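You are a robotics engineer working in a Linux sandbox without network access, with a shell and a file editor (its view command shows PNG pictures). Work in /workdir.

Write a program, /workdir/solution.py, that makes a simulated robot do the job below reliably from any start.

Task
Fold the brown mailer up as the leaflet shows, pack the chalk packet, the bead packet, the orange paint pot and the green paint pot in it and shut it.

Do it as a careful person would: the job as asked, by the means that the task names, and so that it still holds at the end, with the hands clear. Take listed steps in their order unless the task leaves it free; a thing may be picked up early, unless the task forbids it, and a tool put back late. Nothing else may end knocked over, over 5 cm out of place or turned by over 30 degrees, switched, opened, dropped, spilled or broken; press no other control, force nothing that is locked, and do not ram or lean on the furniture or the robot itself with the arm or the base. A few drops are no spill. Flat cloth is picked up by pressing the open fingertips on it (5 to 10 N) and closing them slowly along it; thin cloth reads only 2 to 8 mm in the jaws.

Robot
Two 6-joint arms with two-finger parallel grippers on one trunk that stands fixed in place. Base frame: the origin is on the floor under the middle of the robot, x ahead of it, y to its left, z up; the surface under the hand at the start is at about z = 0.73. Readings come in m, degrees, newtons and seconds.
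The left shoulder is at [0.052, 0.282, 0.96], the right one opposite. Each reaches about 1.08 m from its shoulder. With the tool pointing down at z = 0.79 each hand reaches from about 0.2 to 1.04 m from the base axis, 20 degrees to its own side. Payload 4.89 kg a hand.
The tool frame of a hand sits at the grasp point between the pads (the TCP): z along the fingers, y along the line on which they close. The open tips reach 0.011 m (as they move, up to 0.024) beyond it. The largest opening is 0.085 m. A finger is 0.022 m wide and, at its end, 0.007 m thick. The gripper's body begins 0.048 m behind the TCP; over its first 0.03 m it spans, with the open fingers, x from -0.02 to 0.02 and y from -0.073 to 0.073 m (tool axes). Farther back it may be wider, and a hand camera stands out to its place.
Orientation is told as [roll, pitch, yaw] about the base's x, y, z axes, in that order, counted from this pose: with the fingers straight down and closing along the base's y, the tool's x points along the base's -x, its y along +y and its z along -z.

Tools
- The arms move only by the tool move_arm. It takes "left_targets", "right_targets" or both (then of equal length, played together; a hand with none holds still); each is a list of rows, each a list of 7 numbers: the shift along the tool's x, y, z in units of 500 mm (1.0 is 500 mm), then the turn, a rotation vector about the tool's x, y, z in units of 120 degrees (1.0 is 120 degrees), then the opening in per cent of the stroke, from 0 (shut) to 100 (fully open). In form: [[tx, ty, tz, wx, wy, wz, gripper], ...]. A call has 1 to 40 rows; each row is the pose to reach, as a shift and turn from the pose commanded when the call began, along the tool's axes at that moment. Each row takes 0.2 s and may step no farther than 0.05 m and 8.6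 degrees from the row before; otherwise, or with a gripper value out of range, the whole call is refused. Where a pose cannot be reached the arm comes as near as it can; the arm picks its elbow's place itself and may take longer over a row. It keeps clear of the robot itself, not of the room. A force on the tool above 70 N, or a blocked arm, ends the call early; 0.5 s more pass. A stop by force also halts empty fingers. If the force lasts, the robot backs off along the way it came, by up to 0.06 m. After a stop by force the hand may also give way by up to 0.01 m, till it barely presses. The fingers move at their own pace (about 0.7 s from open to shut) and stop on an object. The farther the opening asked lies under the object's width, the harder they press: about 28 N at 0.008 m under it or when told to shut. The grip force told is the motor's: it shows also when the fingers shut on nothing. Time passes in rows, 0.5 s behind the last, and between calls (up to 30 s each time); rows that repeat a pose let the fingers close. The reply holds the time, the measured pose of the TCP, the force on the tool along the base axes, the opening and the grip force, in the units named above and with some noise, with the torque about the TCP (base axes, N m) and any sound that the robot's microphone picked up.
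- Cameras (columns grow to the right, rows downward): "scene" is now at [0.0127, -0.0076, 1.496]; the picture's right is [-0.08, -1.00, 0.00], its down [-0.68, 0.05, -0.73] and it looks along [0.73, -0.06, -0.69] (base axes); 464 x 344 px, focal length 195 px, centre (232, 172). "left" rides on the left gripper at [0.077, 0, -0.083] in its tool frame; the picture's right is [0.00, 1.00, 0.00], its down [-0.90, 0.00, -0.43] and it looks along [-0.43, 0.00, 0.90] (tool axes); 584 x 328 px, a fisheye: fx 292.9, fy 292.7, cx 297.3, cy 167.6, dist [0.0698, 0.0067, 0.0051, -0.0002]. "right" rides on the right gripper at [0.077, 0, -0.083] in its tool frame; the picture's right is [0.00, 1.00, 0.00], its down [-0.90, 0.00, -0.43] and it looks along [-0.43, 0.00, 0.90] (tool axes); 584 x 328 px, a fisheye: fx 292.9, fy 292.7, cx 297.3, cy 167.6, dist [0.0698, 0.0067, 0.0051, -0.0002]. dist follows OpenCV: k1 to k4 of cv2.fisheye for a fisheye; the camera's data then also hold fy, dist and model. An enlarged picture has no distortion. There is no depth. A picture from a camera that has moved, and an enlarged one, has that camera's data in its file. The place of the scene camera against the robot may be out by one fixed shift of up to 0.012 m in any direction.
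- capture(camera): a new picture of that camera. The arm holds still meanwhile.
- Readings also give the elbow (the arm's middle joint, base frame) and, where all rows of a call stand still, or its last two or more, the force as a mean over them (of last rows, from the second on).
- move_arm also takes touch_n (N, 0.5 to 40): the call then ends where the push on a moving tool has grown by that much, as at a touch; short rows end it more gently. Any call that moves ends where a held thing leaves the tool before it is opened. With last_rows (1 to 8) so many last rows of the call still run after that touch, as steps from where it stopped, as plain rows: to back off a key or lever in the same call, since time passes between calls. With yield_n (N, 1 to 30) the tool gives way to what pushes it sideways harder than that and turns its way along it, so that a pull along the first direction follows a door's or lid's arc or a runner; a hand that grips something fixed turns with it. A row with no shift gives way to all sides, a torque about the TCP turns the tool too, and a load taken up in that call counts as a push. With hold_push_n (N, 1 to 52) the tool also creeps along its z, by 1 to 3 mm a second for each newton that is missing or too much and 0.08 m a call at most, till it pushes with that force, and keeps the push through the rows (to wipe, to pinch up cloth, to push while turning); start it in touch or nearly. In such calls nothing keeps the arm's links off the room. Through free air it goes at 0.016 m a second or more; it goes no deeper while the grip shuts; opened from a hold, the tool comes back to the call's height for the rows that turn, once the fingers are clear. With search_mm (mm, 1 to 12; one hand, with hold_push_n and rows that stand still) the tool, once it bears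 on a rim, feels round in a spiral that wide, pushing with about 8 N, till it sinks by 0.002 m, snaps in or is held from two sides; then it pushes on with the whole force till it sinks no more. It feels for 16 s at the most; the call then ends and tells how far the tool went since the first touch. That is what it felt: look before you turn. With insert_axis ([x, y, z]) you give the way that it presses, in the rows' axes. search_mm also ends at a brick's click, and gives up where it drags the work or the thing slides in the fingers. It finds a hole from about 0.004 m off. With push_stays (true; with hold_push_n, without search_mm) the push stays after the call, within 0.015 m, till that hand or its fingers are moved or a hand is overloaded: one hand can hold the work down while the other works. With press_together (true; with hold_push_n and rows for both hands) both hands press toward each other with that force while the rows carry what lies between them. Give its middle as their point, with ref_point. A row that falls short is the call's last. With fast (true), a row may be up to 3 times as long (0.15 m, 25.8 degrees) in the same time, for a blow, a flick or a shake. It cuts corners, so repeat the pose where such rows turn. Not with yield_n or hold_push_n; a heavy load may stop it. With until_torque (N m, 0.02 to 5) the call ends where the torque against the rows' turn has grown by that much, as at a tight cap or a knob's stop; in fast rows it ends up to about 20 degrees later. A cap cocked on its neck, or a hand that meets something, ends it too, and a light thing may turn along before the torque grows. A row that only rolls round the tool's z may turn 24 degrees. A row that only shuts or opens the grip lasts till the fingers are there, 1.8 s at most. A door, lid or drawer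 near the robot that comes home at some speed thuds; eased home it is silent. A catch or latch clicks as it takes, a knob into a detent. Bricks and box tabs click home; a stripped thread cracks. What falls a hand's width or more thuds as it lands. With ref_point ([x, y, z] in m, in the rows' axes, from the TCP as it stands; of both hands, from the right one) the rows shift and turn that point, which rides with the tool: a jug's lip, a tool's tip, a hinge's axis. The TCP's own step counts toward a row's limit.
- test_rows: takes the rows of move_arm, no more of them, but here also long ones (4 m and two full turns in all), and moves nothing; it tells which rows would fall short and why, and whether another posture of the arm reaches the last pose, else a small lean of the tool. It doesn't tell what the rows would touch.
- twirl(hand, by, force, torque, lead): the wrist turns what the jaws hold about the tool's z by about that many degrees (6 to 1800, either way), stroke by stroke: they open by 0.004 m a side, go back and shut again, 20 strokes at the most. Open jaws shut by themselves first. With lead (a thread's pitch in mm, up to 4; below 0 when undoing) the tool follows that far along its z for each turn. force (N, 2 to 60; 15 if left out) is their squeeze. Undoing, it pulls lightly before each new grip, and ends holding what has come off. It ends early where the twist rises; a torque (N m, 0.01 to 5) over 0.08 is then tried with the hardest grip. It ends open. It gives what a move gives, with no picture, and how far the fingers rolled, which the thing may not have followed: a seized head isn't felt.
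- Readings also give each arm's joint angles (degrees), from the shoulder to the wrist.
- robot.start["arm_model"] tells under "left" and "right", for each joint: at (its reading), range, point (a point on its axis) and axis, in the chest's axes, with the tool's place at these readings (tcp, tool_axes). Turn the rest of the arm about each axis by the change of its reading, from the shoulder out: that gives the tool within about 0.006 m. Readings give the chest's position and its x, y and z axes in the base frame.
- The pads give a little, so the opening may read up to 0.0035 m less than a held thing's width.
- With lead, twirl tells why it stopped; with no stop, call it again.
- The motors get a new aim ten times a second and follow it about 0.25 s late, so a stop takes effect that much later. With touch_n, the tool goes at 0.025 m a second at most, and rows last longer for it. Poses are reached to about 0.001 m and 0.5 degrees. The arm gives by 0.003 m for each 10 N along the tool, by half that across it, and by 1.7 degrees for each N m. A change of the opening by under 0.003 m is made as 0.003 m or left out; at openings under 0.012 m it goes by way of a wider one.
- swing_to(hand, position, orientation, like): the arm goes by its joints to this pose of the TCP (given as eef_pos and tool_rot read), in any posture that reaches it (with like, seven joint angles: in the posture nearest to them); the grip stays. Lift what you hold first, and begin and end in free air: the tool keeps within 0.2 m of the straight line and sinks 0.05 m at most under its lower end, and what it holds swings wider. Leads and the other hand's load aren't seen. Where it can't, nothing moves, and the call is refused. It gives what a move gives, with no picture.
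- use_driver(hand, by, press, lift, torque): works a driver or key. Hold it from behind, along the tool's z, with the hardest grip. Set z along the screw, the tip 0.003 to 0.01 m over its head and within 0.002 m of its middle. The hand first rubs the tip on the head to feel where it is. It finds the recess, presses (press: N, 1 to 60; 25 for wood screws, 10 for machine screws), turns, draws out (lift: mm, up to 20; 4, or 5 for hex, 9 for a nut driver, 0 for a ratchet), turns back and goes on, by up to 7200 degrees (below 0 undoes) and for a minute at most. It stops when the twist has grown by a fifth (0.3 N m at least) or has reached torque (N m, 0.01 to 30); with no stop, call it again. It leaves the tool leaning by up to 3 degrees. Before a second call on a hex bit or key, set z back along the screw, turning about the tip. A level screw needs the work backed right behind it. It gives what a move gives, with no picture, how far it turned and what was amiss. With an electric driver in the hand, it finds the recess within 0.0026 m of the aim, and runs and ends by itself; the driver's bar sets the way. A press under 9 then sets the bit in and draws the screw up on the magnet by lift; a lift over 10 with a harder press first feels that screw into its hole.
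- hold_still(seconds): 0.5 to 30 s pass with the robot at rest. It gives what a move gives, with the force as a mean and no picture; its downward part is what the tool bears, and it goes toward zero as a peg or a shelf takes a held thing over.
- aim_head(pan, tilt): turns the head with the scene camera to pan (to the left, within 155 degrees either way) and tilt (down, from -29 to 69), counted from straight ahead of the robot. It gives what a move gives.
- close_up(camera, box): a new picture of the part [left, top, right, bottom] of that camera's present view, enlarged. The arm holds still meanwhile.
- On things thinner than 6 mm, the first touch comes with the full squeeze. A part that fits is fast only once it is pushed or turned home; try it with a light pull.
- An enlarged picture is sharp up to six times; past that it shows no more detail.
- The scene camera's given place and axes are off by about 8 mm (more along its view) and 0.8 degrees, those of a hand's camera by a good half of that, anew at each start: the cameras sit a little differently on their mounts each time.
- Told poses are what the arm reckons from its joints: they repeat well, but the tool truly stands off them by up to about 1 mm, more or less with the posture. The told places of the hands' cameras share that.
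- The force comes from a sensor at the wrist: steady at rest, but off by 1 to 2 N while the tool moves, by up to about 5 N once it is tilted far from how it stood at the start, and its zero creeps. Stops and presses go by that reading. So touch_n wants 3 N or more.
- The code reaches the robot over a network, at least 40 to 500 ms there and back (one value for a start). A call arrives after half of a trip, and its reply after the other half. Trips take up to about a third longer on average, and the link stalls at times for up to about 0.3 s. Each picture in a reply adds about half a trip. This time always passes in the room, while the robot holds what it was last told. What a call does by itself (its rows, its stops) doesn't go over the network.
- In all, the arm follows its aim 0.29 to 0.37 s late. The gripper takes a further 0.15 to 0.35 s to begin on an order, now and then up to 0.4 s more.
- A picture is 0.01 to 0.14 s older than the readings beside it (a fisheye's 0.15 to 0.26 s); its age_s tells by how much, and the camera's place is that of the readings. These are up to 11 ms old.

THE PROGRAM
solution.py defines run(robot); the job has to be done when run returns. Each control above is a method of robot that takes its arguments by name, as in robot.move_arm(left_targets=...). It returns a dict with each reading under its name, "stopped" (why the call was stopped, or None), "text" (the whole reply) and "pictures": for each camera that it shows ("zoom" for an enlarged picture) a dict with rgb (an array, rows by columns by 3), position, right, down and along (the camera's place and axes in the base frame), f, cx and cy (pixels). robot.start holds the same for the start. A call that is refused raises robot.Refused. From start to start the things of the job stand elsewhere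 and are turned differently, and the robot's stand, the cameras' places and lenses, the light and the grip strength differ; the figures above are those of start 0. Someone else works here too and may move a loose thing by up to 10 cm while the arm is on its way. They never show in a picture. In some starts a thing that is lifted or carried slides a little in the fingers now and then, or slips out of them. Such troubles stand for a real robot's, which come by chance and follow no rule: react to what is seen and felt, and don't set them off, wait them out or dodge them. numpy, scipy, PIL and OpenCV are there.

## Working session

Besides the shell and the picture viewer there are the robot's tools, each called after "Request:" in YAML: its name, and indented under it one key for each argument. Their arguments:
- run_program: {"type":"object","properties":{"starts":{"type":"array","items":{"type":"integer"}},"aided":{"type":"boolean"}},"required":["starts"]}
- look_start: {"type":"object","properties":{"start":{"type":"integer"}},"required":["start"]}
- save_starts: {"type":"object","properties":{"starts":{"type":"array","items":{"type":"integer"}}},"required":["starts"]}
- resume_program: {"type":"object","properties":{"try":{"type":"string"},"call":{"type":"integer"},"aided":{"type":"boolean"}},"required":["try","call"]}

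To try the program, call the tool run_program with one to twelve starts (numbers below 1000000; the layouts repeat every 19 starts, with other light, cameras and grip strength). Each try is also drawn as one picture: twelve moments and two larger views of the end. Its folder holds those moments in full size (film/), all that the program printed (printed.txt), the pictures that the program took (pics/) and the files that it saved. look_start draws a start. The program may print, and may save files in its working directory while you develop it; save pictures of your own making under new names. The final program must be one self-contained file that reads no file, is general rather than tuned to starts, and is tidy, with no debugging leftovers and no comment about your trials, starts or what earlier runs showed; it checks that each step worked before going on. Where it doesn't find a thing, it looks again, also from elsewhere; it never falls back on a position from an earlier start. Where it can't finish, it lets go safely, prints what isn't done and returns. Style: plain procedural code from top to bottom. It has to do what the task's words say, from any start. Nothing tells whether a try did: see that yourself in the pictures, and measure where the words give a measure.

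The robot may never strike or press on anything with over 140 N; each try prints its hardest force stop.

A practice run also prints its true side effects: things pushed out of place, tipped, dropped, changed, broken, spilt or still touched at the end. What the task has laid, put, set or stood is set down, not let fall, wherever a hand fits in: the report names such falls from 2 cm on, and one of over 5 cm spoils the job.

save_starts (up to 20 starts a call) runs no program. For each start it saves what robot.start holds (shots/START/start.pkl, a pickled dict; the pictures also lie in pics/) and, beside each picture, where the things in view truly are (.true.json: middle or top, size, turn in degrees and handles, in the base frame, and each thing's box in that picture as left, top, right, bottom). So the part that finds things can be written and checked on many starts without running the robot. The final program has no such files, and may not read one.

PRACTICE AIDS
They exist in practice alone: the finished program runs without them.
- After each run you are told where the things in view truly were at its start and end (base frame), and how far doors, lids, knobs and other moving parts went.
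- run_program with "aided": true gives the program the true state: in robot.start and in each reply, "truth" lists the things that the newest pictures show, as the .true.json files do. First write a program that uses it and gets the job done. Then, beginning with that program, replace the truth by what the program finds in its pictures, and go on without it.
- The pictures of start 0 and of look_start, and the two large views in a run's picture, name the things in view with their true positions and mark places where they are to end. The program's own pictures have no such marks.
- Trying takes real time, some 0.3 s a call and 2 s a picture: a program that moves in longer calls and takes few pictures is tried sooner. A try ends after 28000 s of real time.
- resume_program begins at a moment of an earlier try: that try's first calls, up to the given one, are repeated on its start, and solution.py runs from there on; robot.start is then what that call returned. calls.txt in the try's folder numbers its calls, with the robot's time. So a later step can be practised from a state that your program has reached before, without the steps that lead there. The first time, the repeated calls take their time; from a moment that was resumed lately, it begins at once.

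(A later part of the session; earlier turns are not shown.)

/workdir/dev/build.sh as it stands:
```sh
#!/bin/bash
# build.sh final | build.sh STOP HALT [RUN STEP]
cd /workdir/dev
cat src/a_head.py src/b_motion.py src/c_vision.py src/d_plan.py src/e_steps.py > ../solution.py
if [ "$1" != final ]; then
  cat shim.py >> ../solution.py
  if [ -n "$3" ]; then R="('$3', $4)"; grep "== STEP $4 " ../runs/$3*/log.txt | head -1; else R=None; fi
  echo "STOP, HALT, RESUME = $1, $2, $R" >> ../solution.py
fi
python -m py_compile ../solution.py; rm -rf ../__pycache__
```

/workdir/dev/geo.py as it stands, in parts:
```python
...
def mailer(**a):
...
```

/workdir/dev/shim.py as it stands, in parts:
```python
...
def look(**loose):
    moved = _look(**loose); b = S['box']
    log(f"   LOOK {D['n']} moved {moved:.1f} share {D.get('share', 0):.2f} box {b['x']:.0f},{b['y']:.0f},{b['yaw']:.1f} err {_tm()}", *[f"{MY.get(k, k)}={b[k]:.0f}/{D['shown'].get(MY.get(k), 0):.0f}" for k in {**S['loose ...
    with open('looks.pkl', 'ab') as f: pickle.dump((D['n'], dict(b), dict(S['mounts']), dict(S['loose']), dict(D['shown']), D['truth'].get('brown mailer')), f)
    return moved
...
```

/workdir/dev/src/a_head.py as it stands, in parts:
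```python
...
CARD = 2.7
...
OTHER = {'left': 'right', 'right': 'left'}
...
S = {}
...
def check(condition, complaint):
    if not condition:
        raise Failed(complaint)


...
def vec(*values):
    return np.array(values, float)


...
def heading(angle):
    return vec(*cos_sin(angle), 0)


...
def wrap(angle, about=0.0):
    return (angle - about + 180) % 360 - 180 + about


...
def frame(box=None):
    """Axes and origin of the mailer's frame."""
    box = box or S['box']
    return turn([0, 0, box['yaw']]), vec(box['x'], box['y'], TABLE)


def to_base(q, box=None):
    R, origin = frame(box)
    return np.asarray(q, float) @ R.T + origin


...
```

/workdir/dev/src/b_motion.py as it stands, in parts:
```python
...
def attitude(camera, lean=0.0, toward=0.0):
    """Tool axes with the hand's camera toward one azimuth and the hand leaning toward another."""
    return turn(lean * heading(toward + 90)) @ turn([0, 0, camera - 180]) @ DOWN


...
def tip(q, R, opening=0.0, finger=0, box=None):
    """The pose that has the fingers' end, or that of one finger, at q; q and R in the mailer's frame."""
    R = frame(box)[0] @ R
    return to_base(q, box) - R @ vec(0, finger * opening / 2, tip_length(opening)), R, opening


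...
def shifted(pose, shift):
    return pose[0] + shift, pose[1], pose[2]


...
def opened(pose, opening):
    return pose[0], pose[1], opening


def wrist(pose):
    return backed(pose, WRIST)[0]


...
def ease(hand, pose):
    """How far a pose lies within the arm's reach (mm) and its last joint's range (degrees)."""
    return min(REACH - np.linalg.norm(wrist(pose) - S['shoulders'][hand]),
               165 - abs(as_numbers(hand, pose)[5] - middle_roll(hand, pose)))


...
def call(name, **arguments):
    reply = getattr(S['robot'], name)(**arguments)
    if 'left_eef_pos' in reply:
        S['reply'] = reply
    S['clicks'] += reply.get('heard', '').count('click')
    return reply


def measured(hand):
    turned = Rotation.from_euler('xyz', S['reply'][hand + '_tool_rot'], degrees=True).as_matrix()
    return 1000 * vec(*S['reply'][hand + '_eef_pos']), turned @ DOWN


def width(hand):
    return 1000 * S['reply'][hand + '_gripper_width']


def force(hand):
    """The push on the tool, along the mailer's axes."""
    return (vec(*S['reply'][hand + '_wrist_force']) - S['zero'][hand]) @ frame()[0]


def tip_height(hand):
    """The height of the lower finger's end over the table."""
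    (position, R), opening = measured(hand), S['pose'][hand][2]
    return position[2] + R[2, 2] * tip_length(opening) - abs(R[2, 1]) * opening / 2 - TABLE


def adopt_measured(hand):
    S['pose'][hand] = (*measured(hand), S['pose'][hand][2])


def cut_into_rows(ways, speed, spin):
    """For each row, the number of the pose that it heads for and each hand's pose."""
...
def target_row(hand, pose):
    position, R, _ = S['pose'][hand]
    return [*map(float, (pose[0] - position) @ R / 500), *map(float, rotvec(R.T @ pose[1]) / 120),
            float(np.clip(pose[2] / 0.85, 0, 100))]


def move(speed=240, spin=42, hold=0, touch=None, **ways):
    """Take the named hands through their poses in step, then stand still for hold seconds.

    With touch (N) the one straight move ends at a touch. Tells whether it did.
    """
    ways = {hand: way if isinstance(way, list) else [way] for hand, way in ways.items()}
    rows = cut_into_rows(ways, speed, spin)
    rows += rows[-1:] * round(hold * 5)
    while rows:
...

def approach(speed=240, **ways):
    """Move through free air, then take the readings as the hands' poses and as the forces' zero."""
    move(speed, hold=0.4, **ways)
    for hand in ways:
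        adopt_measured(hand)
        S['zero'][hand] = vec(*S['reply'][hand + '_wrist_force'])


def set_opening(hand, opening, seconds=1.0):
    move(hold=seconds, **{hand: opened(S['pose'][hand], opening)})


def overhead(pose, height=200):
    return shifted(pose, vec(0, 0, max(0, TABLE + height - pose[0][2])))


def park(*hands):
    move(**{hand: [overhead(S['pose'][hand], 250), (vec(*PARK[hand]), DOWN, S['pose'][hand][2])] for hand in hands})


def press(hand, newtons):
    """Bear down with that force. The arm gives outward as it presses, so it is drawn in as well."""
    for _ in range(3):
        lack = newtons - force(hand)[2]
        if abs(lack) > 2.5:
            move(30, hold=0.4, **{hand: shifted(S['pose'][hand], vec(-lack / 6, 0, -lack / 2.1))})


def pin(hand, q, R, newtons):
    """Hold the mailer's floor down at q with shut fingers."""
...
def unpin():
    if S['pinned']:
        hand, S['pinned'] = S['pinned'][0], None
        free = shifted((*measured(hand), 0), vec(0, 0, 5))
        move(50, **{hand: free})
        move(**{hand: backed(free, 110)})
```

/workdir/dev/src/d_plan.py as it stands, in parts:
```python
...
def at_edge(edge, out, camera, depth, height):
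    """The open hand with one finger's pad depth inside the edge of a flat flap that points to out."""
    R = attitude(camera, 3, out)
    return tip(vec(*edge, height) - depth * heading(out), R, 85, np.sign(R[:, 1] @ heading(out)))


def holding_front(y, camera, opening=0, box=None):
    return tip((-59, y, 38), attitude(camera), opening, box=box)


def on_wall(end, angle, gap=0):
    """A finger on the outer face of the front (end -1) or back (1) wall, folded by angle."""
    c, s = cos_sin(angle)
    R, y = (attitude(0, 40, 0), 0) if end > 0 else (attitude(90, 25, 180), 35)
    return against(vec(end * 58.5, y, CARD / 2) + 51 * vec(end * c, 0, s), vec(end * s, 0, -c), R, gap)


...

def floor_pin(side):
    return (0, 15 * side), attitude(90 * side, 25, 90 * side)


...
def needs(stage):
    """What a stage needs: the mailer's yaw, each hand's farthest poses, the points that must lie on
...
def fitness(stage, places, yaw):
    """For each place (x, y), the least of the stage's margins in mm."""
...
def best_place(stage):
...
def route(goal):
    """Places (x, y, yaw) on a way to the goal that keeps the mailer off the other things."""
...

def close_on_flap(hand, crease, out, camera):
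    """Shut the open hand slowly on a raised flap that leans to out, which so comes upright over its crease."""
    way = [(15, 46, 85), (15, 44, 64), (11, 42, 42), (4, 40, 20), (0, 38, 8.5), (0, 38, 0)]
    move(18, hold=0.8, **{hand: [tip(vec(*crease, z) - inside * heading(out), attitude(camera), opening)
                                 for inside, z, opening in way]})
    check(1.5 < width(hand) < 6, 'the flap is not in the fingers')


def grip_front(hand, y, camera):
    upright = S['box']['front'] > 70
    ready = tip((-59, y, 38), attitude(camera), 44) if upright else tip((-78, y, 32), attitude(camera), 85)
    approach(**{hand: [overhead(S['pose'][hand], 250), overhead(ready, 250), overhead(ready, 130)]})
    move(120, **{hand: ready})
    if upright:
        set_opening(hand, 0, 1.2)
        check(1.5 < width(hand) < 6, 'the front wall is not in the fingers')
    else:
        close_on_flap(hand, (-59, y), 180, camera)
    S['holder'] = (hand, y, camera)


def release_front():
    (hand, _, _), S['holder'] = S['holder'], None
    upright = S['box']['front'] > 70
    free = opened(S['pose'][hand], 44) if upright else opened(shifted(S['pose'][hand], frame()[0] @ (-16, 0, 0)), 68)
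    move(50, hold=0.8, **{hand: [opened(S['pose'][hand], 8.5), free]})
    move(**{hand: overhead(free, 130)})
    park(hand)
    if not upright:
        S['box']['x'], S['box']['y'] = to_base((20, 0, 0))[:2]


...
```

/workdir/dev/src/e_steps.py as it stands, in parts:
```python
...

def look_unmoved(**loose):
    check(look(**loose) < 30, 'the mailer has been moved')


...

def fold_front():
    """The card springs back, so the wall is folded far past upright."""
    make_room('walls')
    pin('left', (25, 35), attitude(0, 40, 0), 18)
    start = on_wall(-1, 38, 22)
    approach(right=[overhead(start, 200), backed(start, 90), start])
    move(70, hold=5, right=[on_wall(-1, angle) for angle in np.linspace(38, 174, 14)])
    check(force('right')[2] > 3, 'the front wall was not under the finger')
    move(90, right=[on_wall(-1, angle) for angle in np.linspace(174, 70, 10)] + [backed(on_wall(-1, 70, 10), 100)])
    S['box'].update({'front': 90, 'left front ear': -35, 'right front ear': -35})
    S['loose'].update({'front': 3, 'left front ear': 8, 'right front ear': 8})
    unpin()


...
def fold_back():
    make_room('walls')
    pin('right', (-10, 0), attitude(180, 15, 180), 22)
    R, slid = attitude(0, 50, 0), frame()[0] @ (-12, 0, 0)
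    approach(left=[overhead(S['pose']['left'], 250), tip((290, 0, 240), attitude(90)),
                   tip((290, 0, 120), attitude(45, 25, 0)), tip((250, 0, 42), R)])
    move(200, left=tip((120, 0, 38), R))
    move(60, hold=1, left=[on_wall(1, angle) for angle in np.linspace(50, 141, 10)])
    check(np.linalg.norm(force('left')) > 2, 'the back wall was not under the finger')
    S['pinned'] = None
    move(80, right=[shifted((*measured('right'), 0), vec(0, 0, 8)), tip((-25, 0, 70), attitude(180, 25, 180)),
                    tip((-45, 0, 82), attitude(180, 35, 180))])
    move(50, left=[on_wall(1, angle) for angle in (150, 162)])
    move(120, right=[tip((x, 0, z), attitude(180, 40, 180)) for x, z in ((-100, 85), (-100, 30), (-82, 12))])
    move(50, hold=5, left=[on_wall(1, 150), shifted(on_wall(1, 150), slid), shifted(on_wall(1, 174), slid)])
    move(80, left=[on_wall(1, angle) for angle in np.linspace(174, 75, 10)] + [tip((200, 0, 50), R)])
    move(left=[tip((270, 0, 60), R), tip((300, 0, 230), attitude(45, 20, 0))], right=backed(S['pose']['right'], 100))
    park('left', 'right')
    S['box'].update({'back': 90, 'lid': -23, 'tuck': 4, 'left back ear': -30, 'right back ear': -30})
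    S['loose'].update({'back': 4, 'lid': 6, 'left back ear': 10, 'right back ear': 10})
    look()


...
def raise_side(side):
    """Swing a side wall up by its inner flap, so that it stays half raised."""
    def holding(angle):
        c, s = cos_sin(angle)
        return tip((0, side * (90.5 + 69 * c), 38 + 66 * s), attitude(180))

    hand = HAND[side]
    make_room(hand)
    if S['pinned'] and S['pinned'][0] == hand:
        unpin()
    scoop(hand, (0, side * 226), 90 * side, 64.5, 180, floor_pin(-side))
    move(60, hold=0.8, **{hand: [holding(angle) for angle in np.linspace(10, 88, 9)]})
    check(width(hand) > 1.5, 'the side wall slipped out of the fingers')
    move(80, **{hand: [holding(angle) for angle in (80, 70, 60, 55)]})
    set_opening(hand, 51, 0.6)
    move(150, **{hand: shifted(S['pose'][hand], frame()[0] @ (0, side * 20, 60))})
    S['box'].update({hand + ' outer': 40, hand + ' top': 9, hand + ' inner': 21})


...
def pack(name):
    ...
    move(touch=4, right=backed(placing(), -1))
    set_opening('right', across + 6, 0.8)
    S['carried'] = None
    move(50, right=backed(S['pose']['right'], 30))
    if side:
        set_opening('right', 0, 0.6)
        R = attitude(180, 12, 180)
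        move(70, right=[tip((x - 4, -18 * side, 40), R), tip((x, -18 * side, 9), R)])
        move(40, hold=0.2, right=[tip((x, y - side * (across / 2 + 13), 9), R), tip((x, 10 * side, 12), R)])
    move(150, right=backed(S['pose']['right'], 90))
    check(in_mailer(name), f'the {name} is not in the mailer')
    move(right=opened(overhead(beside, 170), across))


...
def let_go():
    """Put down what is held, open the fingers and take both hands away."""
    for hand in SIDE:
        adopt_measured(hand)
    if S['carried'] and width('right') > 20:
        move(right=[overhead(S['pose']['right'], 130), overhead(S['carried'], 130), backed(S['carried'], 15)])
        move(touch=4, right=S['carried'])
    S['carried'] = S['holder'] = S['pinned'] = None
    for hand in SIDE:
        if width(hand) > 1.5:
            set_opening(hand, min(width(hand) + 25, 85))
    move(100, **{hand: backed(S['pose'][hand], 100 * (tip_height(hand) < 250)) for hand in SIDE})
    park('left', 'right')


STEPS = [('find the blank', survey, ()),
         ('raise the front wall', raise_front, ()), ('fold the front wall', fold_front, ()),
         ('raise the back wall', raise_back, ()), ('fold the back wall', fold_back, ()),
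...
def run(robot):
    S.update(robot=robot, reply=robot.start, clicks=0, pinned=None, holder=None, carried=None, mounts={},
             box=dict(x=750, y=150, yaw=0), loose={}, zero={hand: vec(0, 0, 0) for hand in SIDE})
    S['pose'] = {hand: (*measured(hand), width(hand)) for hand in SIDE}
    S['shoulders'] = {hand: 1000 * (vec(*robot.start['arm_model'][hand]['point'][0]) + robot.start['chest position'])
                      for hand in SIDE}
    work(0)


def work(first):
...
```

```bash
cd /workdir; sed -n '/STEP 1 /,$p' runs/049_start3/log.txt | cut -c1-200 | grep -v "pin\|park\|press" | awk '/STEP 5 /{s=1} /STEP 9 /{s=0} !s || /PLAN|LOOK/'
```

```text
== STEP 1 raise the front wall n=17 t=32 @1.0,-0.2,-0.3
   mounts [-3.   1.   4.4 -0.1  0.7  0.3  4.3  1.2 -2.6  0.3  0.2  0.1  0.1 -0.8  2.2  0.1 -0.   0.2] edge (np.float64(0.0), np.float64(468.0)) {'x': np.float64(570.0678996244401), 'y': np.float64(35.
18 39s approach:301<scoop<raise_front:908 | L(-7,36,132.6) w85.1 F(0,-1,1) @1.0,-0.2,-0.3  
   LOOK 19 moved 0.1 share 0.63 box 570,35,-15.7 err @1.0,-0.2,-0.3
20 41s approach:301<scoop<raise_front:908 | L(-6,35,13.7) w85.1 F(-0,1,-0)   
21 43s scoop:879<raise_front:908 | L(-7,35,5.0) w85.1 F(-1,-0,1)   
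22 45s scoop:882<raise_front:908 | L(-91,35,2.7) w85.1 F(0,-0,0)   
26 56s scoop:885<raise_front:908 | L(-80,35,1.8) w85.1 F(-7,-1,1) | R F(5,3,22)   
27 59s scoop:892<raise_front:908 | L(-80,35,1.1) w85.1 F(-8,0,0) | R F(5,3,22)   
28 63s scoop:894<raise_front:908 | L(-41,35,61.2) w85.8 F(-6,2,5) | R F(6,3,22) F=67   
29 67s close_on_flap:803<scoop<raise_front:908 | L(-59,35,37.5) w2.9 F(-0,1,-1) | R F(-1,-3,6) F=90  !!stopped in row 15 (left hand): the held thing left the tool; the commanded pose is now the measur
30 70s close_on_flap:803<scoop<raise_front:908 | L(-59,35,37.4) w2.9 F(1,1,-2) | R(25,5,7.9) w0.0 F(4,-1,24)   
== STEP 2 fold the front wall n=33 t=77 @1.0,-0.2,-0.3
   PLAN walls now -146 best 35 at [610.  40.  90.]
34 84s make_room:854<fold_front:917 | L(25,-71,38.0) w2.9 F(0,-0,1) @43.6,-3.8,105.7  
35 86s release_front:825<make_room<fold_front:917 | L(-76,35,44.9) w67.8 F(0,0,0) F=51 @14.0,-1.0,0.0  
36 88s release_front:826<make_room<fold_front:917 | L(-75,34,113.3) w67.8 F(-1,-0,0)   
   LOOK 38 moved 6.4 share 0.82 box 610,34,89.6 err @-0.3,-1.4,0.4 F=51/51
42 105s approach:301<fold_front:920 | L F(-2,-5,19) | R(-117,35,9.2) w0.0 F(0,0,1)   
43 114s fold_front:921 | L F(2,0,20) | R(-8,35,19.2) w0.0 F(-5,3,18) F=161 lfe=-78 rfe=-78 @2.7,-1.3,0.4  
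44 118s fold_front:923 | L F(2,1,20) | R(-136,35,134.2) w0.0 F(-0,-0,-1) F=94 lfe=-43   
== STEP 3 raise the back wall n=46 t=122 @3.7,-1.3,0.4
47 127s approach:301<scoop<raise_back:936 | L(265,0,131.4) w85.1 F(-2,0,-0) rfe=-43   
   LOOK 48 moved 3.8 share 0.84 box 610,38,89.8 err @0.2,-1.2,0.2 F=92/94 lfe=-40/-43 rfe=-40/-43
49 130s approach:301<scoop<raise_back:936 | L(264,0,10.2) w85.1 F(-1,1,1) @0.2,-1.2,0.2  
50 132s scoop:879<raise_back:936 | L(264,-0,1.9) w85.1 F(-0,-1,-0)   
51 133s scoop:882<raise_back:936 | L(264,0,2.9) w85.1 F(1,-0,-0)   
56 146s scoop:885<raise_back:936 | L(254,-0,1.9) w85.8 F(9,-0,-0) | R F(-3,-7,24)   
57 149s scoop:892<raise_back:936 | L(254,0,1.9) w85.8 F(11,-0,-0) | R F(-4,-7,24) @0.2,-1.2,0.2  
58 153s scoop:894<raise_back:936 | L(215,1,55.9) w85.1 F(5,-1,1) | R F(-9,-4,24) tk=69 @-1.8,-1.2,0.2  
59 158s close_on_flap:803<scoop<raise_back:936 | L(236,1,38.5) w2.9 F(3,-2,2) | R F(-8,-4,25) tk=90 @-1.9,-0.2,0.2  
60 164s raise_back:937 | L(12,2,210.4) w2.9 F(-1,3,7) | R F(-7,-4,24) tk=-21 B=94 Lid=18 @-1.9,-0.2,-0.8  
61 167s raise_back:939 | L(160,1,183.7) w2.9 F(5,1,7) | R F(-7,-4,24) tk=31 B=44   
62 170s set_opening:308<raise_back:940 | L(160,1,190.6) w60.5 F(0,-1,-0) | R F(-6,-3,25) tk=8 B=50 Lid=7 @-1.9,-0.2,0.2  
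63 172s raise_back:941 | L(179,0,247.0) w60.5 F(2,-1,-1) | R F(-6,-3,24) B=42 tk=6 @-0.9,-0.2,0.2  
== STEP 4 fold the back wall n=63 t=172 @-0.9,-0.2,0.2
64 178s approach:301<fold_back:950 | L(250,0,42.6) w0.0 F(2,-2,-2) | R F(-6,-3,24)   
65 180s fold_back:952 | L(120,-0,38.0) w0.0 F(1,1,-1) | R F(-5,-2,25) B=50   
66 184s fold_back:953 | L(23,-1,36.6) w0.0 F(11,-0,5) | R F(-7,-2,25) B=136 Lid=-48 rbe=-4 lbe=-4   
67 186s fold_back:956 | R(-44,-0,82.2) w0.0 F(0,0,-0) Lid=-23 tk=1 @-3.9,-0.2,0.2  
68 188s fold_back:958 | L(14,-2,32.1) w0.0 F(8,2,24) B=141 Lid=-29 tk=-2 rbe=-8 lbe=-8 @-7.8,-1.2,-0.8  
69 190s fold_back:959 | R(-81,-0,11.7) w0.0 F(-0,0,-0) B=145 Lid=-21 rbe=-20 lbe=-20   
70 197s fold_back:960 | L(-3,-2,23.6) w0.0 F(2,3,23) B=155 F=113 Lid=-24 rbe=-53 lbe=-53 @-21.8,-1.3,-1.8  
71 202s fold_back:961 | L(200,-0,49.9) w0.0 F(-1,-0,-1) F=94 B=86 Lid=-21 @-13.9,-0.2,-1.8  
72 205s fold_back:962 | L(300,0,229.8) w0.0 F(-1,1,0) | R(-146,-1,87.5) w0.0 F(-0,1,-0)   
   LOOK 74 moved 16.5 share 0.79 box 609,24,88.4 err @-0.1,-0.6,-0.4 F=92/94 lfe=-40/-43 rfe=-40/-43 B=87/86 Lid=-25/-21 lbe=-26/-53 rbe=-30/-53
   PLAN right now -108 best 35 at [580.  30.   0.]
   LOOK 83 moved 1.3 share 0.93 box 580,31,-0.1 err @1.7,-1.1,0.1 F=93/90 lfe=-44/-43 rfe=-44/-43 B=85/83 Lid=-26/-21 lbe=-26/-53 rbe=-26/-25
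== STEP 9 raise the right side wall n=106 t=343 @0.7,-1.1,0.1
109 352s approach:301<scoop<raise_side:991 | R(-0,-193,132.3) w85.1 F(0,1,0)   
   LOOK 110 moved 1.2 share 0.90 box 579,31,-0.1 err @0.8,-0.8,0.1 F=93/88 lfe=85/87 rfe=85/87 B=80/80 Lid=-25/-21 lbe=85/83 rbe=84/84
111 354s approach:301<scoop<raise_side:991 | R(1,-192,11.4) w85.1 F(0,-0,-0) @0.8,-0.8,0.1  
112 356s scoop:879<raise_side:991 | R(-0,-192,1.8) w85.1 F(0,1,0)   
113 357s scoop:882<raise_side:991 | R(-0,-192,3.0) w85.1 F(-0,1,1)   
117 370s scoop:885<raise_side:991 | L F(6,2,24) | R(-0,-182,2.2) w85.8 F(-1,-9,0)   
118 374s scoop:892<raise_side:991 | L F(5,2,24) | R(-0,-182,2.1) w85.8 F(1,-8,0) @0.8,-0.8,0.1  
119 378s scoop:894<raise_side:991 | L F(5,3,24) | R(-0,-141,59.3) w85.1 F(0,-2,1) RI=55 RT=16 @0.8,0.2,0.1  
120 382s close_on_flap:803<scoop<raise_side:991 | L F(5,2,23) | R(-1,-162,38.7) w2.9 F(-2,-3,0) RI=73 RT=14 RO=4   
121 386s raise_side:992 | L F(5,2,24) | R(-1,-93,104.1) w2.9 F(-2,-2,-0) RI=3 RT=-1 RO=88 rfe=89 rbe=89   
122 388s raise_side:994 | L F(4,3,24) | R(-1,-130,92.6) w2.9 F(-1,1,0) RI=29 RT=4 RO=57 rfe=87 rbe=84   
123 390s set_opening:308<raise_side:995 | L F(4,2,24) | R(-0,-130,96.0) w50.9 F(-0,0,0) RI=27 RO=46 @0.8,-0.8,0.1  
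124 392s raise_side:996 | L F(4,2,24) | R(-0,-150,155.8) w50.9 F(-0,0,-0)   
== STEP 10 turn over the right side wall n=124 t=392 @0.8,-0.8,0.1
125 395s approach:301<roll_side:1004 | L F(3,0,25) | R(0,-233,54.2) w53.8 F(-1,-0,-0)   
126 401s roll_side:1007 | L F(-3,-3,26) | R(-18,-84,33.7) w18.2 F(16,7,16) rfe=90 RT=40 RI=125 RO=90 rbe=90 @-2.2,-1.9,-0.9  
127 404s roll_side:1008 | L F(-3,-3,26) | R(-21,-88,28.5) w9.9 F(10,-2,11) RT=55   
== STEP 11 latch the right side wall n=127 t=404 @-2.2,-1.9,-0.9
130 412s approach:301<latch_side:1024 | L(21,-95,78.0) w0.0 F(-0,0,-0) RI=120 RT=60 B=82   
133 419s latch_side:1031 | R(-23,-87,27.5) w9.6 F(2,-0,-1) RI=111 RT=69   
134 422s latch_side:1031 | R(-23,-87,27.5) w9.3 F(2,-1,1) RI=109 RT=71 @-6.2,-0.9,-0.9  
135 425s latch_side:1031 | R(-23,-87,27.9) w9.6 F(1,-0,0) RI=103 RT=77 B=83   
137 430s latch_side:1034 | L(20,30,115.5) w0.0 F(-0,-1,0) @-6.2,0.1,0.1  
138 433s set_opening:308<latch_side:1035 | R(-23,-87,28.6) w29.4 F(1,-0,0) @-6.2,-0.9,0.1  
139 434s latch_side:1036 | R(-55,-88,118.2) w29.4 F(1,0,0)   
   LOOK 141 moved 8.2 share 0.94 box 571,31,-0.3 err @1.6,-0.8,0.3 F=93/88 lfe=85/87 B=87/88 Lid=-21/-21 lbe=85/83
== STEP 12 raise the left side wall n=141 t=438 @1.6,-0.8,0.3
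142 442s approach:301<scoop<raise_side:991 | L(0,193,133.4) w85.1 F(-1,-1,1) @1.6,-0.8,0.3  
   LOOK 143 moved 0.3 share 0.95 box 572,31,-0.4 err @1.4,-0.8,0.4 F=93/88 lfe=85/87 B=88/88 Lid=-22/-21 lbe=85/83
144 445s approach:301<scoop<raise_side:991 | L(-0,193,10.8) w85.1 F(0,0,0) @1.4,-0.8,0.4  
145 447s scoop:879<raise_side:991 | L(0,193,2.0) w85.1 F(-0,-1,1)   
146 448s scoop:882<raise_side:991 | L(-0,193,3.0) w85.1 F(-1,0,0)   
151 461s scoop:885<raise_side:991 | L(0,182,2.4) w85.1 F(-1,8,-0) | R F(2,-0,26) @1.4,-0.8,0.4  
152 464s scoop:892<raise_side:991 | L(0,182,2.3) w85.1 F(1,7,-0) | R F(2,-0,26)   
153 468s scoop:894<raise_side:991 | L(-0,141,60.1) w85.1 F(0,2,0) | R F(2,-0,26) LI=16 LT=50 LO=2   
154 473s close_on_flap:803<scoop<raise_side:991 | L(-0,158,38.8) w2.9 F(1,-6,0) | R F(1,-0,27) LI=19 LT=65 LO=5   
155 476s raise_side:992 | L(-1,93,104.2) w2.9 F(-2,1,-10) | R F(1,-0,30) LI=-2 LT=4 @1.4,0.2,0.4 t2  
156 478s raise_side:994 | L(-1,127,92.4) w2.9 F(-1,-8,-11) | R F(1,0,29) LI=9 LT=22 LO=56 @1.4,0.2,0.4 t1  
157 481s set_opening:308<raise_side:995 | L(-1,127,96.1) w51.2 F(-0,-1,0) | R F(2,2,25) LI=6 @1.4,0.2,-0.6  
158 483s raise_side:996 | L(-0,149,156.7) w51.2 F(0,-1,0) | R F(3,1,25)   
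== STEP 13 turn over the left side wall n=158 t=483 @1.4,0.2,-0.6
159 485s approach:301<roll_side:1004 | L(0,233,54.2) w55.0 F(1,1,-1) | R F(2,1,25) LT=24   
160 492s roll_side:1007 | L(-18,83,34.7) w20.8 F(12,-12,20) | R F(1,2,25) lfe=90 LT=98 LI=63 LO=89 lbe=90 @0.4,1.2,0.4  
161 494s roll_side:1008 | L(-18,84,34.7) w19.8 F(11,-11,22) | R F(1,3,25) LT=96 LI=67   
XX FAILED turn over the left side wall the side wall is not doubled over
END F=88 lfe=90 rfe=90 tk=-2 B=88 Lid=-21 rbe=90 lbe=90 RI=100 RT=80 RO=90 LI=67 LT=96 LO=89
```

```bash
cd /workdir; grep "fold_back\|roll_side\|scoop:89\|close_on\|LOOK\|pack:\|PLAN\|raise_side:99[24]" runs/049_start0/log.txt | cut -c1-190 | tail -n +8
```

```text
59 147s scoop:892<raise_back:936 | L(255,0,2.1) w85.6 F(10,1,0) | R F(-4,-5,24)   
60 151s scoop:894<raise_back:936 | L(216,0,56.7) w85.1 F(4,1,1) | R F(-7,-2,25) tk=68 @-1.4,0.3,0.2  
61 156s close_on_flap:803<scoop<raise_back:936 | L(237,1,39.0) w3.3 F(3,1,0) | R F(-7,-2,25) tk=90   
66 177s approach:301<fold_back:950 | L(250,-0,42.2) w0.0 F(-0,1,-1) | R F(-6,-2,25) @-0.4,1.3,-0.8  
67 179s fold_back:952 | L(120,-1,38.3) w0.0 F(0,-0,-1) | R F(-6,-2,25) B=51   
68 183s fold_back:953 | L(23,-1,37.5) w0.0 F(11,2,4) | R F(-6,-2,25) B=136 Lid=-47 rbe=-3 lbe=-3   
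69 185s fold_back:956 | R(-45,0,82.7) w0.0 F(-2,0,-1) Lid=-23 tk=2 @-4.4,0.3,0.2  
70 186s fold_back:958 | L(14,-3,29.2) w0.0 F(4,2,13) B=140 Lid=-29 tk=-2 rbe=-6 lbe=-6 @-14.4,-0.8,0.2  
71 189s fold_back:959 | R(-83,-0,12.9) w0.0 F(-4,-1,0) Lid=-21 rbe=-10 lbe=-10   
72 196s fold_back:960 | L(-0,-2,25.3) w0.0 F(6,4,24) B=150 F=117 rbe=-35 lbe=-35 @-23.4,-0.8,0.2  
73 200s fold_back:961 | L(200,-0,49.6) w0.0 F(-0,0,-0) F=93 B=83 Lid=-19 @-13.4,-0.8,0.2  
74 204s fold_back:962 | L(301,0,229.4) w0.0 F(-0,-0,0) | R(-146,1,88.7) w0.0 F(-2,-0,-1)   
75 209s park:316<fold_back:963 | L(330,310,265.5) w0.0 F(-0,-0,0) | R(-529,342,264.1) w0.0 F(1,-0,-1) lbe=-14   
   LOOK 76 moved 15.1 share 0.80 box 761,175,89.6 err @1.1,0.9,0.4 F=93/93 lfe=-40/-41 rfe=-40/-41 B=87/83 Lid=-26/-19 lbe=-18/-14 rbe=-30/-35
   PLAN right now -320 best 35 at [740. 170.   0.]
   LOOK 85 moved 0.8 share 0.92 box 741,170,0.0 err @0.2,0.9,-0.0 F=93/90 lfe=-42/-41 rfe=-42/-41 B=83/82 Lid=-24/-19 lbe=-16/-14 rbe=-16/-14
   LOOK 113 moved 1.7 share 0.89 box 739,170,0.1 err @-0.2,0.8,-0.1 F=93/88 lfe=85/86 rfe=85/87 B=80/79 Lid=-22/-19 lbe=86/86 rbe=83/83
121 368s scoop:890<raise_side:991 | L F(1,0,22) | R(-0,-182,2.4) w85.6 F(1,-8,0)   
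122 371s scoop:892<raise_side:991 | L F(1,1,22) | R(-0,-182,2.0) w85.1 F(1,-9,-0)   
123 375s scoop:894<raise_side:991 | L F(2,1,22) | R(-1,-141,59.8) w85.1 F(-0,-3,0) RI=47 RT=18 RO=5 @-0.2,1.8,-0.1  
124 380s close_on_flap:803<scoop<raise_side:991 | L F(1,1,22) | R(-1,-161,38.9) w2.9 F(-1,-1,0) RI=66 RO=6   
125 383s raise_side:992 | L F(0,0,25) | R(-1,-94,103.4) w3.3 F(0,-2,-9) RI=2 RT=1 RO=86 rbe=88 rfe=89 @-0.2,0.8,-0.1 t1  
126 385s raise_side:994 | L F(1,-0,24) | R(-1,-128,92.7) w2.9 F(-0,6,-9) RI=25 RT=6 RO=57 rbe=83 rfe=87   
129 393s approach:301<roll_side:1004 | L F(1,0,22) | R(-0,-233,54.2) w54.8 F(-0,-4,-1)   
130 400s roll_side:1007 | L F(-5,-2,24) | R(-19,-83,34.1) w18.5 F(11,11,17) RT=40 RI=124 rfe=90 RO=90 rbe=90 @-4.2,-0.2,-2.1  
131 402s roll_side:1008 | L F(-5,-2,24) | R(-21,-87,28.8) w10.8 F(4,3,13) RT=55   
   LOOK 143 moved 9.4 share 0.95 box 732,170,-0.8 err @0.3,1.2,-0.2 F=93/88 lfe=85/86 B=87/88 Lid=-19/-19 lbe=88/86
   LOOK 145 moved 0.1 share 0.94 box 732,170,-0.9 err @0.4,1.1,-0.1 F=93/88 lfe=85/86 B=88/88 Lid=-20/-19 lbe=87/86
154 455s scoop:890<raise_side:991 | L(-0,183,2.2) w85.6 F(-0,8,-1) | R F(6,-2,23)   
155 458s scoop:892<raise_side:991 | L(-0,183,2.1) w85.6 F(-1,8,-0) | R F(6,-2,23) @-0.6,0.1,-0.1  
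156 462s scoop:894<raise_side:991 | L(-0,142,59.5) w85.1 F(0,2,-1) | R F(5,-2,23) LI=44 LT=20 LO=4   
157 466s close_on_flap:803<scoop<raise_side:991 | L(-0,161,38.6) w2.9 F(1,3,1) | R F(5,-3,23) LI=64 LO=6   
158 470s raise_side:992 | L(-1,94,102.4) w2.9 F(-2,2,-10) | R F(4,-2,25) LI=1 LT=2 @-0.6,1.1,-0.1 t1  
159 471s raise_side:994 | L(-0,128,90.9) w2.9 F(-1,-5,-9) | R F(4,-1,23) LI=23 LT=7 @-0.6,1.1,-0.1  
162 479s approach:301<roll_side:1004 | L(0,232,54.6) w54.3 F(-0,-0,-2) | R F(2,0,24)   
163 485s roll_side:1007 | L(-21,84,26.2) w18.0 F(0,3,1) | R F(1,-1,3) lfe=90 LI=129 LO=90 LT=38 lbe=90  !!stopped in row 28 (left hand): the held thing left the tool; the commanded pose is n
164 487s roll_side:1007 | L(-22,85,25.9) w16.5 F(5,-2,2) | R(-2,-15,7.0) w0.0 F(1,-0,23) LT=42 @-1.6,1.1,-0.1  
165 489s roll_side:1008 | L(-22,88,25.3) w9.9 F(3,4,3) | R F(1,-0,23) LI=123 LT=55   
   LOOK 177 moved 3.8 share 0.96 box 729,169,-1.3 err @0.2,0.2,0.3 F=93/88 B=89/88 Lid=-20/-19
   PLAN lid now 22 best 31 at [720. 140.  -0.]
179 522s approach:301<pick<pack:1109 | R(170,-474,116.3) w64.0 F(-1,2,0) @0.2,0.2,0.3  
181 523s pick:1085<pack:1109 | R(175,-463,42.1) w64.0 F(0,-0,0)   
182 525s pick:1086<pack:1109 | R(177,-458,17.3) w64.0 F(1,0,1)   
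183 528s set_opening:308<pick<pack:1109 | R(178,-457,12.9) w40.0 F(1,0,1)   
184 532s approach:301<pack:1112 | R(-15,-230,95.8) w40.0 F(0,0,-0) chalk=[ -15. -229.   97.]t0   
   LOOK 185 moved 0.3 share 0.96 box 729,169,-1.4 err @0.3,0.0,0.4 F=93/88 B=89/88 Lid=-20/-19
186 535s approach:301<pack:1114 | R(-10,17,104.6) w40.0 F(0,-0,0) chalk=[ -9.  18. 106.]t0 @0.3,0.0,0.4  
187 537s pack:1115 | R(7,18,27.5) w40.0 F(0,0,1) chalk=[ 8. 19. 28.]t0   
188 539s pack:1117 | R(11,18,12.0) w40.0 F(0,1,1) chalk=[12. 18. 13.]t0 @0.2,1.0,0.4  
189 541s set_opening:308<pack:1118 | R(11,18,12.9) w46.0 F(-0,1,1)   
190 543s pack:1120 | R(4,18,42.2) w46.4 F(-0,1,0)   
191 545s set_opening:308<pack:1122 | R(5,18,39.4) w0.0 F(-0,1,0)   
192 547s pack:1124 | R(11,-18,9.4) w0.0 F(-0,0,0)   
193 550s pack:1125 | R(10,10,12.0) w0.0 F(-0,1,0) chalk=[12. 51. 13.]t0 F=89   
194 551s pack:1126 | R(-8,10,99.7) w0.0 F(-0,1,0)   
195 553s approach:301<in_mailer<pack:1127 | R(-57,-22,157.8) w0.0 F(-0,0,1)   
197 555s pack:1128 | R(-16,-229,147.8) w39.6 F(0,0,0)   
   PLAN lid now 22 best 31 at [720. 140.  -0.]
199 560s approach:301<pick<pack:1109 | R(105,-439,114.1) w64.9 F(0,0,0)   
201 562s pick:1085<pack:1109 | R(113,-426,43.0) w64.9 F(-0,-0,0)   
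202 564s pick:1086<pack:1109 | R(115,-422,18.1) w64.9 F(-1,-1,0)   
203 567s set_opening:308<pick<pack:1109 | R(116,-421,12.8) w39.6 F(-0,-0,-0)   
204 570s approach:301<pack:1112 | R(-15,-230,96.9) w39.6 F(-0,-0,-1) bead =[ -15. -229.   99.]t0   
   LOOK 205 moved 0.4 share 0.96 box 729,169,-1.3 err @-0.0,0.9,0.3 F=93/89 B=89/88 Lid=-20/-19
206 574s approach:301<pack:1114 | R(-10,-18,104.2) w39.6 F(0,-1,-0) bead =[-10. -17. 106.]t0 @-0.0,0.9,0.3  
207 575s pack:1115 | R(7,-18,28.2) w39.6 F(-0,0,0) bead =[  7. -18.  30.]t0   
208 577s pack:1117 | R(11,-18,12.1) w39.6 F(-1,0,2) bead =[ 11. -17.  14.]t0   
209 579s set_opening:308<pack:1118 | R(11,-18,11.9) w46.4 F(-0,1,1)   
210 581s pack:1120 | R(4,-18,41.4) w46.4 F(-0,1,0)   
211 583s set_opening:308<pack:1122 | R(5,-18,38.7) w0.0 F(0,1,0)   
212 585s pack:1124 | R(11,18,9.4) w0.0 F(-0,1,0)   
213 588s pack:1125 | R(11,-10,12.3) w0.0 F(0,1,0) bead =[ 11. -50.  14.]t0   
214 589s pack:1126 | R(-8,-10,100.7) w0.0 F(-0,0,0)   
215 591s approach:301<in_mailer<pack:1127 | R(-56,-23,158.4) w0.0 F(-0,0,0)   
217 594s pack:1128 | R(-16,-230,147.7) w40.5 F(-1,0,0)   
   PLAN lid now 22 best 31 at [720. 140.  -0.]
219 597s approach:301<pick<pack:1109 | R(150,-335,115.8) w58.7 F(-0,0,1)   
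221 599s pick:1085<pack:1109 | R(163,-330,45.0) w58.7 F(0,-0,0)   
222 601s pick:1086<pack:1109 | R(168,-328,19.3) w58.7 F(-0,-0,-0)   
223 604s set_opening:308<pick<pack:1109 | R(169,-328,15.4) w35.6 F(-0,0,0)   
224 607s approach:301<pack:1112 | R(-15,-230,96.6) w35.6 F(0,0,-0) green=[ -15. -229.   97.]t0   
   LOOK 225 moved 0.1 share 0.96 box 729,169,-1.4 err @-0.0,0.9,0.4 F=93/89 B=89/88 Lid=-20/-19
226 610s approach:301<pack:1114 | R(14,0,105.9) w35.6 F(-0,-0,-0) green=[ 14.   1. 106.]t0 @-0.0,0.9,0.4  
227 612s pack:1115 | R(31,-0,29.5) w35.6 F(-0,0,-0) green=[31.  1. 30.]t0   
228 614s pack:1117 | R(34,-1,14.8) w35.6 F(0,0,1) green=[34. -0. 15.]t0   
229 616s set_opening:308<pack:1118 | R(34,-1,15.3) w41.1 F(-0,0,0)   
230 617s pack:1120 | R(27,-0,44.2) w41.1 F(1,0,-0)   
231 619s pack:1126 | R(8,-0,132.5) w41.1 F(-0,0,0)   
232 621s approach:301<in_mailer<pack:1127 | R(-57,-24,157.4) w0.0 F(1,-0,0)   
234 623s pack:1128 | R(-15,-230,148.4) w34.8 F(0,0,-0)   
   PLAN lid now 22 best 31 at [720. 140.   0.]
242 633s approach:301<pick<pack:1109 | R(213,-371,116.0) w58.7 F(-0,1,0)   
244 635s pick:1085<pack:1109 | R(226,-365,44.5) w58.7 F(0,0,-0)   
245 636s pick:1086<pack:1109 | R(231,-364,19.0) w58.7 F(-0,0,-0)   
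246 639s set_opening:308<pick<pack:1109 | R(231,-364,15.2) w35.2 F(-0,0,-0)   
247 643s approach:301<pack:1112 | R(-15,-230,96.9) w35.2 F(0,-0,-1) orang=[ -15. -229.   98.]t0   
   LOOK 248 moved 0.1 share 0.96 box 729,169,-1.3 err @-0.1,0.9,0.3 F=93/89 B=89/88 Lid=-20/-19
249 646s approach:301<pack:1114 | R(-24,-0,106.1) w35.2 F(-0,0,0) orang=[-24.   0. 107.]t0 @-0.1,0.9,0.3  
250 648s pack:1115 | R(-8,-0,29.5) w35.2 F(-0,-0,0) orang=[-8.  1. 30.]t0   
251 649s pack:1117 | R(-4,-0,14.2) w35.2 F(-0,1,3) orang=[-4. -0. 15.]t0   
252 652s set_opening:308<pack:1118 | R(-4,-0,13.7) w41.1 F(-0,0,0) chalk=[12. 55. 13.]t0 bead =[ 11. -56.  14.]t0   
253 653s pack:1120 | R(-11,-0,42.2) w41.1 F(-0,0,-0)   
254 654s pack:1126 | R(-30,-0,130.8) w41.1 F(-0,0,0)   
255 656s approach:301<in_mailer<pack:1127 | R(-57,-22,157.9) w0.0 F(-0,-0,-0)   
257 659s pack:1128 | R(-15,-231,147.7) w35.2 F(0,0,0)   
   LOOK 259 moved 0.0 share 0.97 box 729,169,-1.3 err @-0.1,0.9,0.3 F=93/89 B=89/88 Lid=-21/-19
   PLAN lid now 22 best 31 at [720. 140.  -0.]
   LOOK 268 moved 10.7 share 0.99 box 739,169,-1.2 err @0.6,0.4,0.2 F=93/89 B=91/91 Lid=-17/-17 tk=49/49
   LOOK 297 moved 6.1 share 0.98 box 743,169,0.3 err @0.5,1.0,-0.3 F=93/89 B=91/91 Lid=90/91 tk=90/89
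```

```bash
cd /workdir/dev; python - <<'E'
p='src/b_motion.py'; s=open(p).read()
a=s.index("def move(speed"); b=s.index("def approach(")
s=s[:a]+'''def move(speed=240, spin=42, hold=0, touch=None, resumes=3, **ways):
    """Take the named hands through their poses in step, then stand still for hold seconds.

    With touch (N) the one straight move ends at a touch; tells whether it did. The move is taken up
    again after a stop for a thing that left the fingers, or for a jolt under the pinning hand.
    """
    ways = {hand: way if isinstance(way, list) else [way] for hand, way in ways.items()}
    rows = cut_into_rows(ways, speed, spin)
    rows += rows[-1:] * round(hold * 5)
    while rows:
        batch, rows, before = rows[:40], rows[40:], dict(S['pose'])
        targets = {hand + '_targets': [target_row(hand, poses[hand]) for _, poses in batch] for hand in ways}
        reply = call('move_arm', **targets, **({'touch_n': touch} if touch else {}))
        S['pose'].update(batch[-1][1])
        stop = reply['stopped'] or ''
        for hand in SIDE:
            if stop or any(key.startswith(hand + ' hand out of reach') for key in reply):
                adopt_measured(hand)
        if 'as much as was asked' in stop:
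            for hand in ways:
                start, line = before[hand][0], batch[-1][1][hand][0] - before[hand][0]
                share = (S['pose'][hand][0] - start) @ line / max(line @ line, 1e-6)
                S['pose'][hand] = shifted(before[hand], share * line)
            return True
        if stop:
            jolted = S['pinned'] and S['pinned'][0] not in ways and f"({S['pinned'][0]} hand)" in stop
            check(resumes and (jolted or 'left the tool' in stop), 'the arm was stopped: ' + stop)
            row = re.search(r'row (\\d+)', stop)
            leg, poses = batch[min(int(row.group(1)) if row else 40, len(batch)) - 1]
            move(40, resumes=resumes - 1, **{**before, **poses})
            rest = {hand: way[min(leg, len(way) - 1):] for hand, way in ways.items()}
            return move(speed, spin, hold, touch, resumes - 1, **rest)
    return False


'''+s[b:]
open(p,'w').write(s)

p='src/d_plan.py'; s=open(p).read()
s=s.replace("def floor_pin(side):","""def front_pin(camera):
    return (25, 5 * np.sign(camera)), attitude(-camera, 30, -camera)


def floor_pin(side):""")
a=s.index("def close_on_flap")
s=s[:a]+'''def front_grip_merit(hand, y, camera, way):
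    """How many places of the way that grip on the front wall reaches, and with what margin."""
    margins = np.minimum.accumulate([ease(hand, holding_front(y, camera, 0, box)) for box in [S['box'], *way]])
    if S['box']['front'] < 70 and S['holder'] != (hand, y, camera):
        lifting = at_edge((-124.3, y), 180, camera, -9, 0)
        pinning = tip((*front_pin(camera)[0], 0), front_pin(camera)[1])
        apart = SIDE[hand] * (wrist(lifting) - wrist(pinning))[1]
        start = min(ease(hand, lifting), ease(OTHER[hand], pinning) + 15, apart) if y * camera > 0 else -999
        margins = np.minimum(margins, start)
    count = max((margins[1:] > 3).sum(), 1)
    return count, margins[count]


# ---------------------------------------------------------------- taking hold of flaps, carrying the mailer

def look_unmoved(**loose):
    check(look(**loose) < 30, 'the mailer has been moved')


def scoop(hand, edge, out, radius, camera, pinning, probe=(-9, 0), newtons=9):
    """Catch the edge of a flat flap with a finger's pad, swing the flap up and grip it upright.

    The other hand holds the floor down. probe says where the finger feels for the table's level, and
    how high the surface is there. A first short swing leaves the edge a little higher on the pad.
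    """
    def at(depth, height):
        return at_edge(edge, out, camera, depth, height)

    def closing(inside, height, opening):
        return tip(vec(*edge, height) - (radius + 1 + inside) * heading(out), attitude(camera), opening)

    approach(**{hand: [overhead(S['pose'][hand], 220), overhead(at(probe[0], 0), 220), at(probe[0], 130)]})
    look_unmoved()
    approach(**{hand: [at(probe[0], 90), at(probe[0], probe[1] + 9)]})
    check(move(touch=4, **{hand: at(probe[0], probe[1] - 5)}), 'no table under the finger')
    level = tip_height(hand) - probe[1]
    check(abs(level) < 2.5, 'the finger is not on the table')
    move(**{hand: [at(probe[0], 70), at(-9, 70)] if probe[1] else at(-9, 8)})
    pin(OTHER[hand], *pinning, 26)
    depth = 4.0
    for attempt in range(3):
        low = level - 1 - 0.5 * attempt
        for top in (16, 66):
            move(80, **{hand: [at(-9, tip_height(hand)), at(-9, level + 2)]})
            move(15, hold=0.4, **{hand: [at(-9, low), at(depth, low)]})
            for _ in range(2):
                change = np.clip(depth + (newtons - force(hand) @ heading(out)) / 2.4, 2, 7) - depth
                if abs(change) > 0.6:
                    depth += change
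                    move(15, hold=0.4, **{hand: at(depth, low)})
            move(40, hold=0.2, **{hand: [at(depth + radius * (1 - c), low + (radius - 3) * s)
                                         for c, s in map(cos_sin, np.linspace(0, top, top // 5 + 1))]})
        move(18, hold=0.8, **{hand: [closing(*step) for step in ((15, 46, 85), (15, 44, 64), (11, 42, 42),
                                                                 (4, 40, 20), (0, 38, 8.5), (0, 38, 0))]})
        if 1.5 < width(hand) < 6:
            return
        move(60, hold=0.6, **{hand: [closing(0, 50, 30), closing(0, 75, 85)]})
    check(False, 'the flap could not be caught')


def grip_front(hand, y, camera):
    if S['box']['front'] < 70:
        S['loose']['front'] = 8
        scoop(hand, (-124.3, y), 180, 64.5, camera, front_pin(camera), probe=(75, CARD))
        S['box']['front'] = max(S['box']['front'], 50)
        unpin()
        park(OTHER[hand])
    else:
        ready = holding_front(y, camera, 44)
        approach(**{hand: [overhead(S['pose'][hand], 250), overhead(ready, 250), overhead(ready, 130)]})
        move(120, **{hand: ready})
        set_opening(hand, 0, 1.2)
        check(1.5 < width(hand) < 6, 'the front wall is not in the fingers')
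    S['holder'] = (hand, y, camera)


def release_front():
    """A wall that is only half raised springs back against the finger, and so shifts the mailer."""
    hand, S['holder'] = S['holder'][0], None
    pose, upright = S['pose'][hand], S['box']['front'] > 70
    free = opened(pose, 44) if upright else opened(shifted(pose, frame()[0] @ (-16, 0, 0)), 68)
    move(50, hold=0.8, **{hand: [opened(pose, 8.5), free]})
    move(**{hand: overhead(free, 130)})
    park(hand)
    if not upright:
        S['box']['x'], S['box']['y'] = to_base((18, 0, 0))[:2]


def make_room(stage):
    """Carry the mailer by its front wall to where both hands can do the stage's work."""
    for _ in range(5):
        box, (goal, best) = S['box'], best_place(stage)
        margin = fitness(stage, [(box['x'], box['y'])], box['yaw'])[0]
        if box['front'] > 35 and abs(wrap(box['yaw'] - needs(stage)[0])) < 16 and margin >= min(best - 6, 12):
            return
        if box['front'] < 70:
            goal[:2] -= 18 * heading(goal[2])[:2]
        way = route(goal)
        grips = {(hand, y, camera): front_grip_merit(hand, y, camera, way)
                 for hand in SIDE for y in (-35, 35) for camera in (90, -90)}
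        hand, y, camera = max(grips, key=grips.get)
        way = way[:grips[hand, y, camera][0]]
        unpin()
        park('left', 'right')
        grip_front(hand, y, camera)
        poses = [holding_front(y, camera, 0, place) for place in way]
        lifted = [shifted(pose, vec(0, 0, 2)) for pose in [S['pose'][hand], *poses]]
        move(90, 28, hold=0.4, **{hand: lifted + poses[-1:]})
        S['box'].update(way[-1])
        release_front()
        look()
    check(False, 'the mailer could not be brought to a place to work on it')
'''
s=s.replace(" and S['holder'] != (hand, y, camera):",":")
s=s.replace("    S['holder'] = (hand, y, camera)\n","").replace("def release_front():","def release_front(hand):").replace("    hand, S['holder'] = S['holder'][0], None\n","").replace("release_front()\n","release_front(hand)\n")
open(p,'w').write(s)

p='src/e_steps.py'; s=open(p).read()
a=s.index("def look_unmoved"); b=s.index("def fold_front")
s=s[:a]+s[b:]
s=s.replace("('raise the front wall', raise_front, ())","('raise the front wall', make_room, ('walls',))")
s=s.replace("S['carried'] = S['holder'] = S['pinned'] = None","S['carried'] = S['pinned'] = None").replace(" holder=None,","").replace("box=dict(x=750, y=150, yaw=0)","box=dict(x=750, y=150, yaw=0, front=0)")
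s=s.replace("pin('left', (25, 35), attitude(0, 40, 0), 18)","pin('left', (25, 35), attitude(0, 40, 0), 24)")
s=s.replace("""    move(70, hold=5, right=[on_wall(-1, angle) for angle in np.linspace(38, 174, 14)])
""","""    move(70, right=[on_wall(-1, angle) for angle in np.linspace(38, 125, 9)])
    move(20, hold=4, right=[on_wall(-1, angle) for angle in np.linspace(135, 174, 5)])
""")
a=s.index("    move(60, hold=1, left=[on_wall(1, angle) for angle in np.linspace(50, 141, 10)])"); b=s.index("    move(80, left=[on_wall(1, angle) for angle in np.linspace(174, 75, 10)]")
s=s[:a]+'''    move(70, left=[on_wall(1, angle) for angle in np.linspace(50, 125, 8)])
    move(20, hold=0.4, left=[on_wall(1, angle) for angle in (135, 149)])
    check(np.linalg.norm(force('left')) > 2, 'the back wall was not under the finger')
    S['pinned'] = None
    move(80, right=[shifted((*measured('right'), 0), vec(0, 0, 8)), tip((-25, 0, 70), attitude(180, 25, 180)),
                    tip((-45, 0, 82), attitude(180, 35, 180))])
    move(150, right=[tip((x, 0, z), attitude(180, 42, 180)) for x, z in ((-105, 85), (-105, 20), (-95, 10))])
    move(30, right=tip((-70, 0, 10), attitude(180, 42, 180)))
    move(20, hold=5, left=[shifted(on_wall(1, angle), frame()[0] @ (-7, 0, 0)) for angle in (152, 164, 176)])
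'''+s[b:]
s=s.replace("    R, slid = attitude(0, 50, 0), frame()[0] @ (-12, 0, 0)\n","    R = attitude(0, 50, 0)\n")
s=s.replace("""        return tip((0, side * (90.5 + 69 * c), 38 + 66 * s), attitude(180))
""","""        return tip((0, side * (90.7 + 71 * c), height + 70 * s), attitude(180))
""")
s=s.replace("""180, floor_pin(-side))
""","""180, floor_pin(-side), newtons=11)
    press(hand, 20)
    height = tip_height(hand)
""")
s=s.replace("(across / 2 + 13)","(across / 2 + 10)")
open(p,'w').write(s)
E
./build.sh None True; grep -n "holder" src/*
```

```text
(no output)
```

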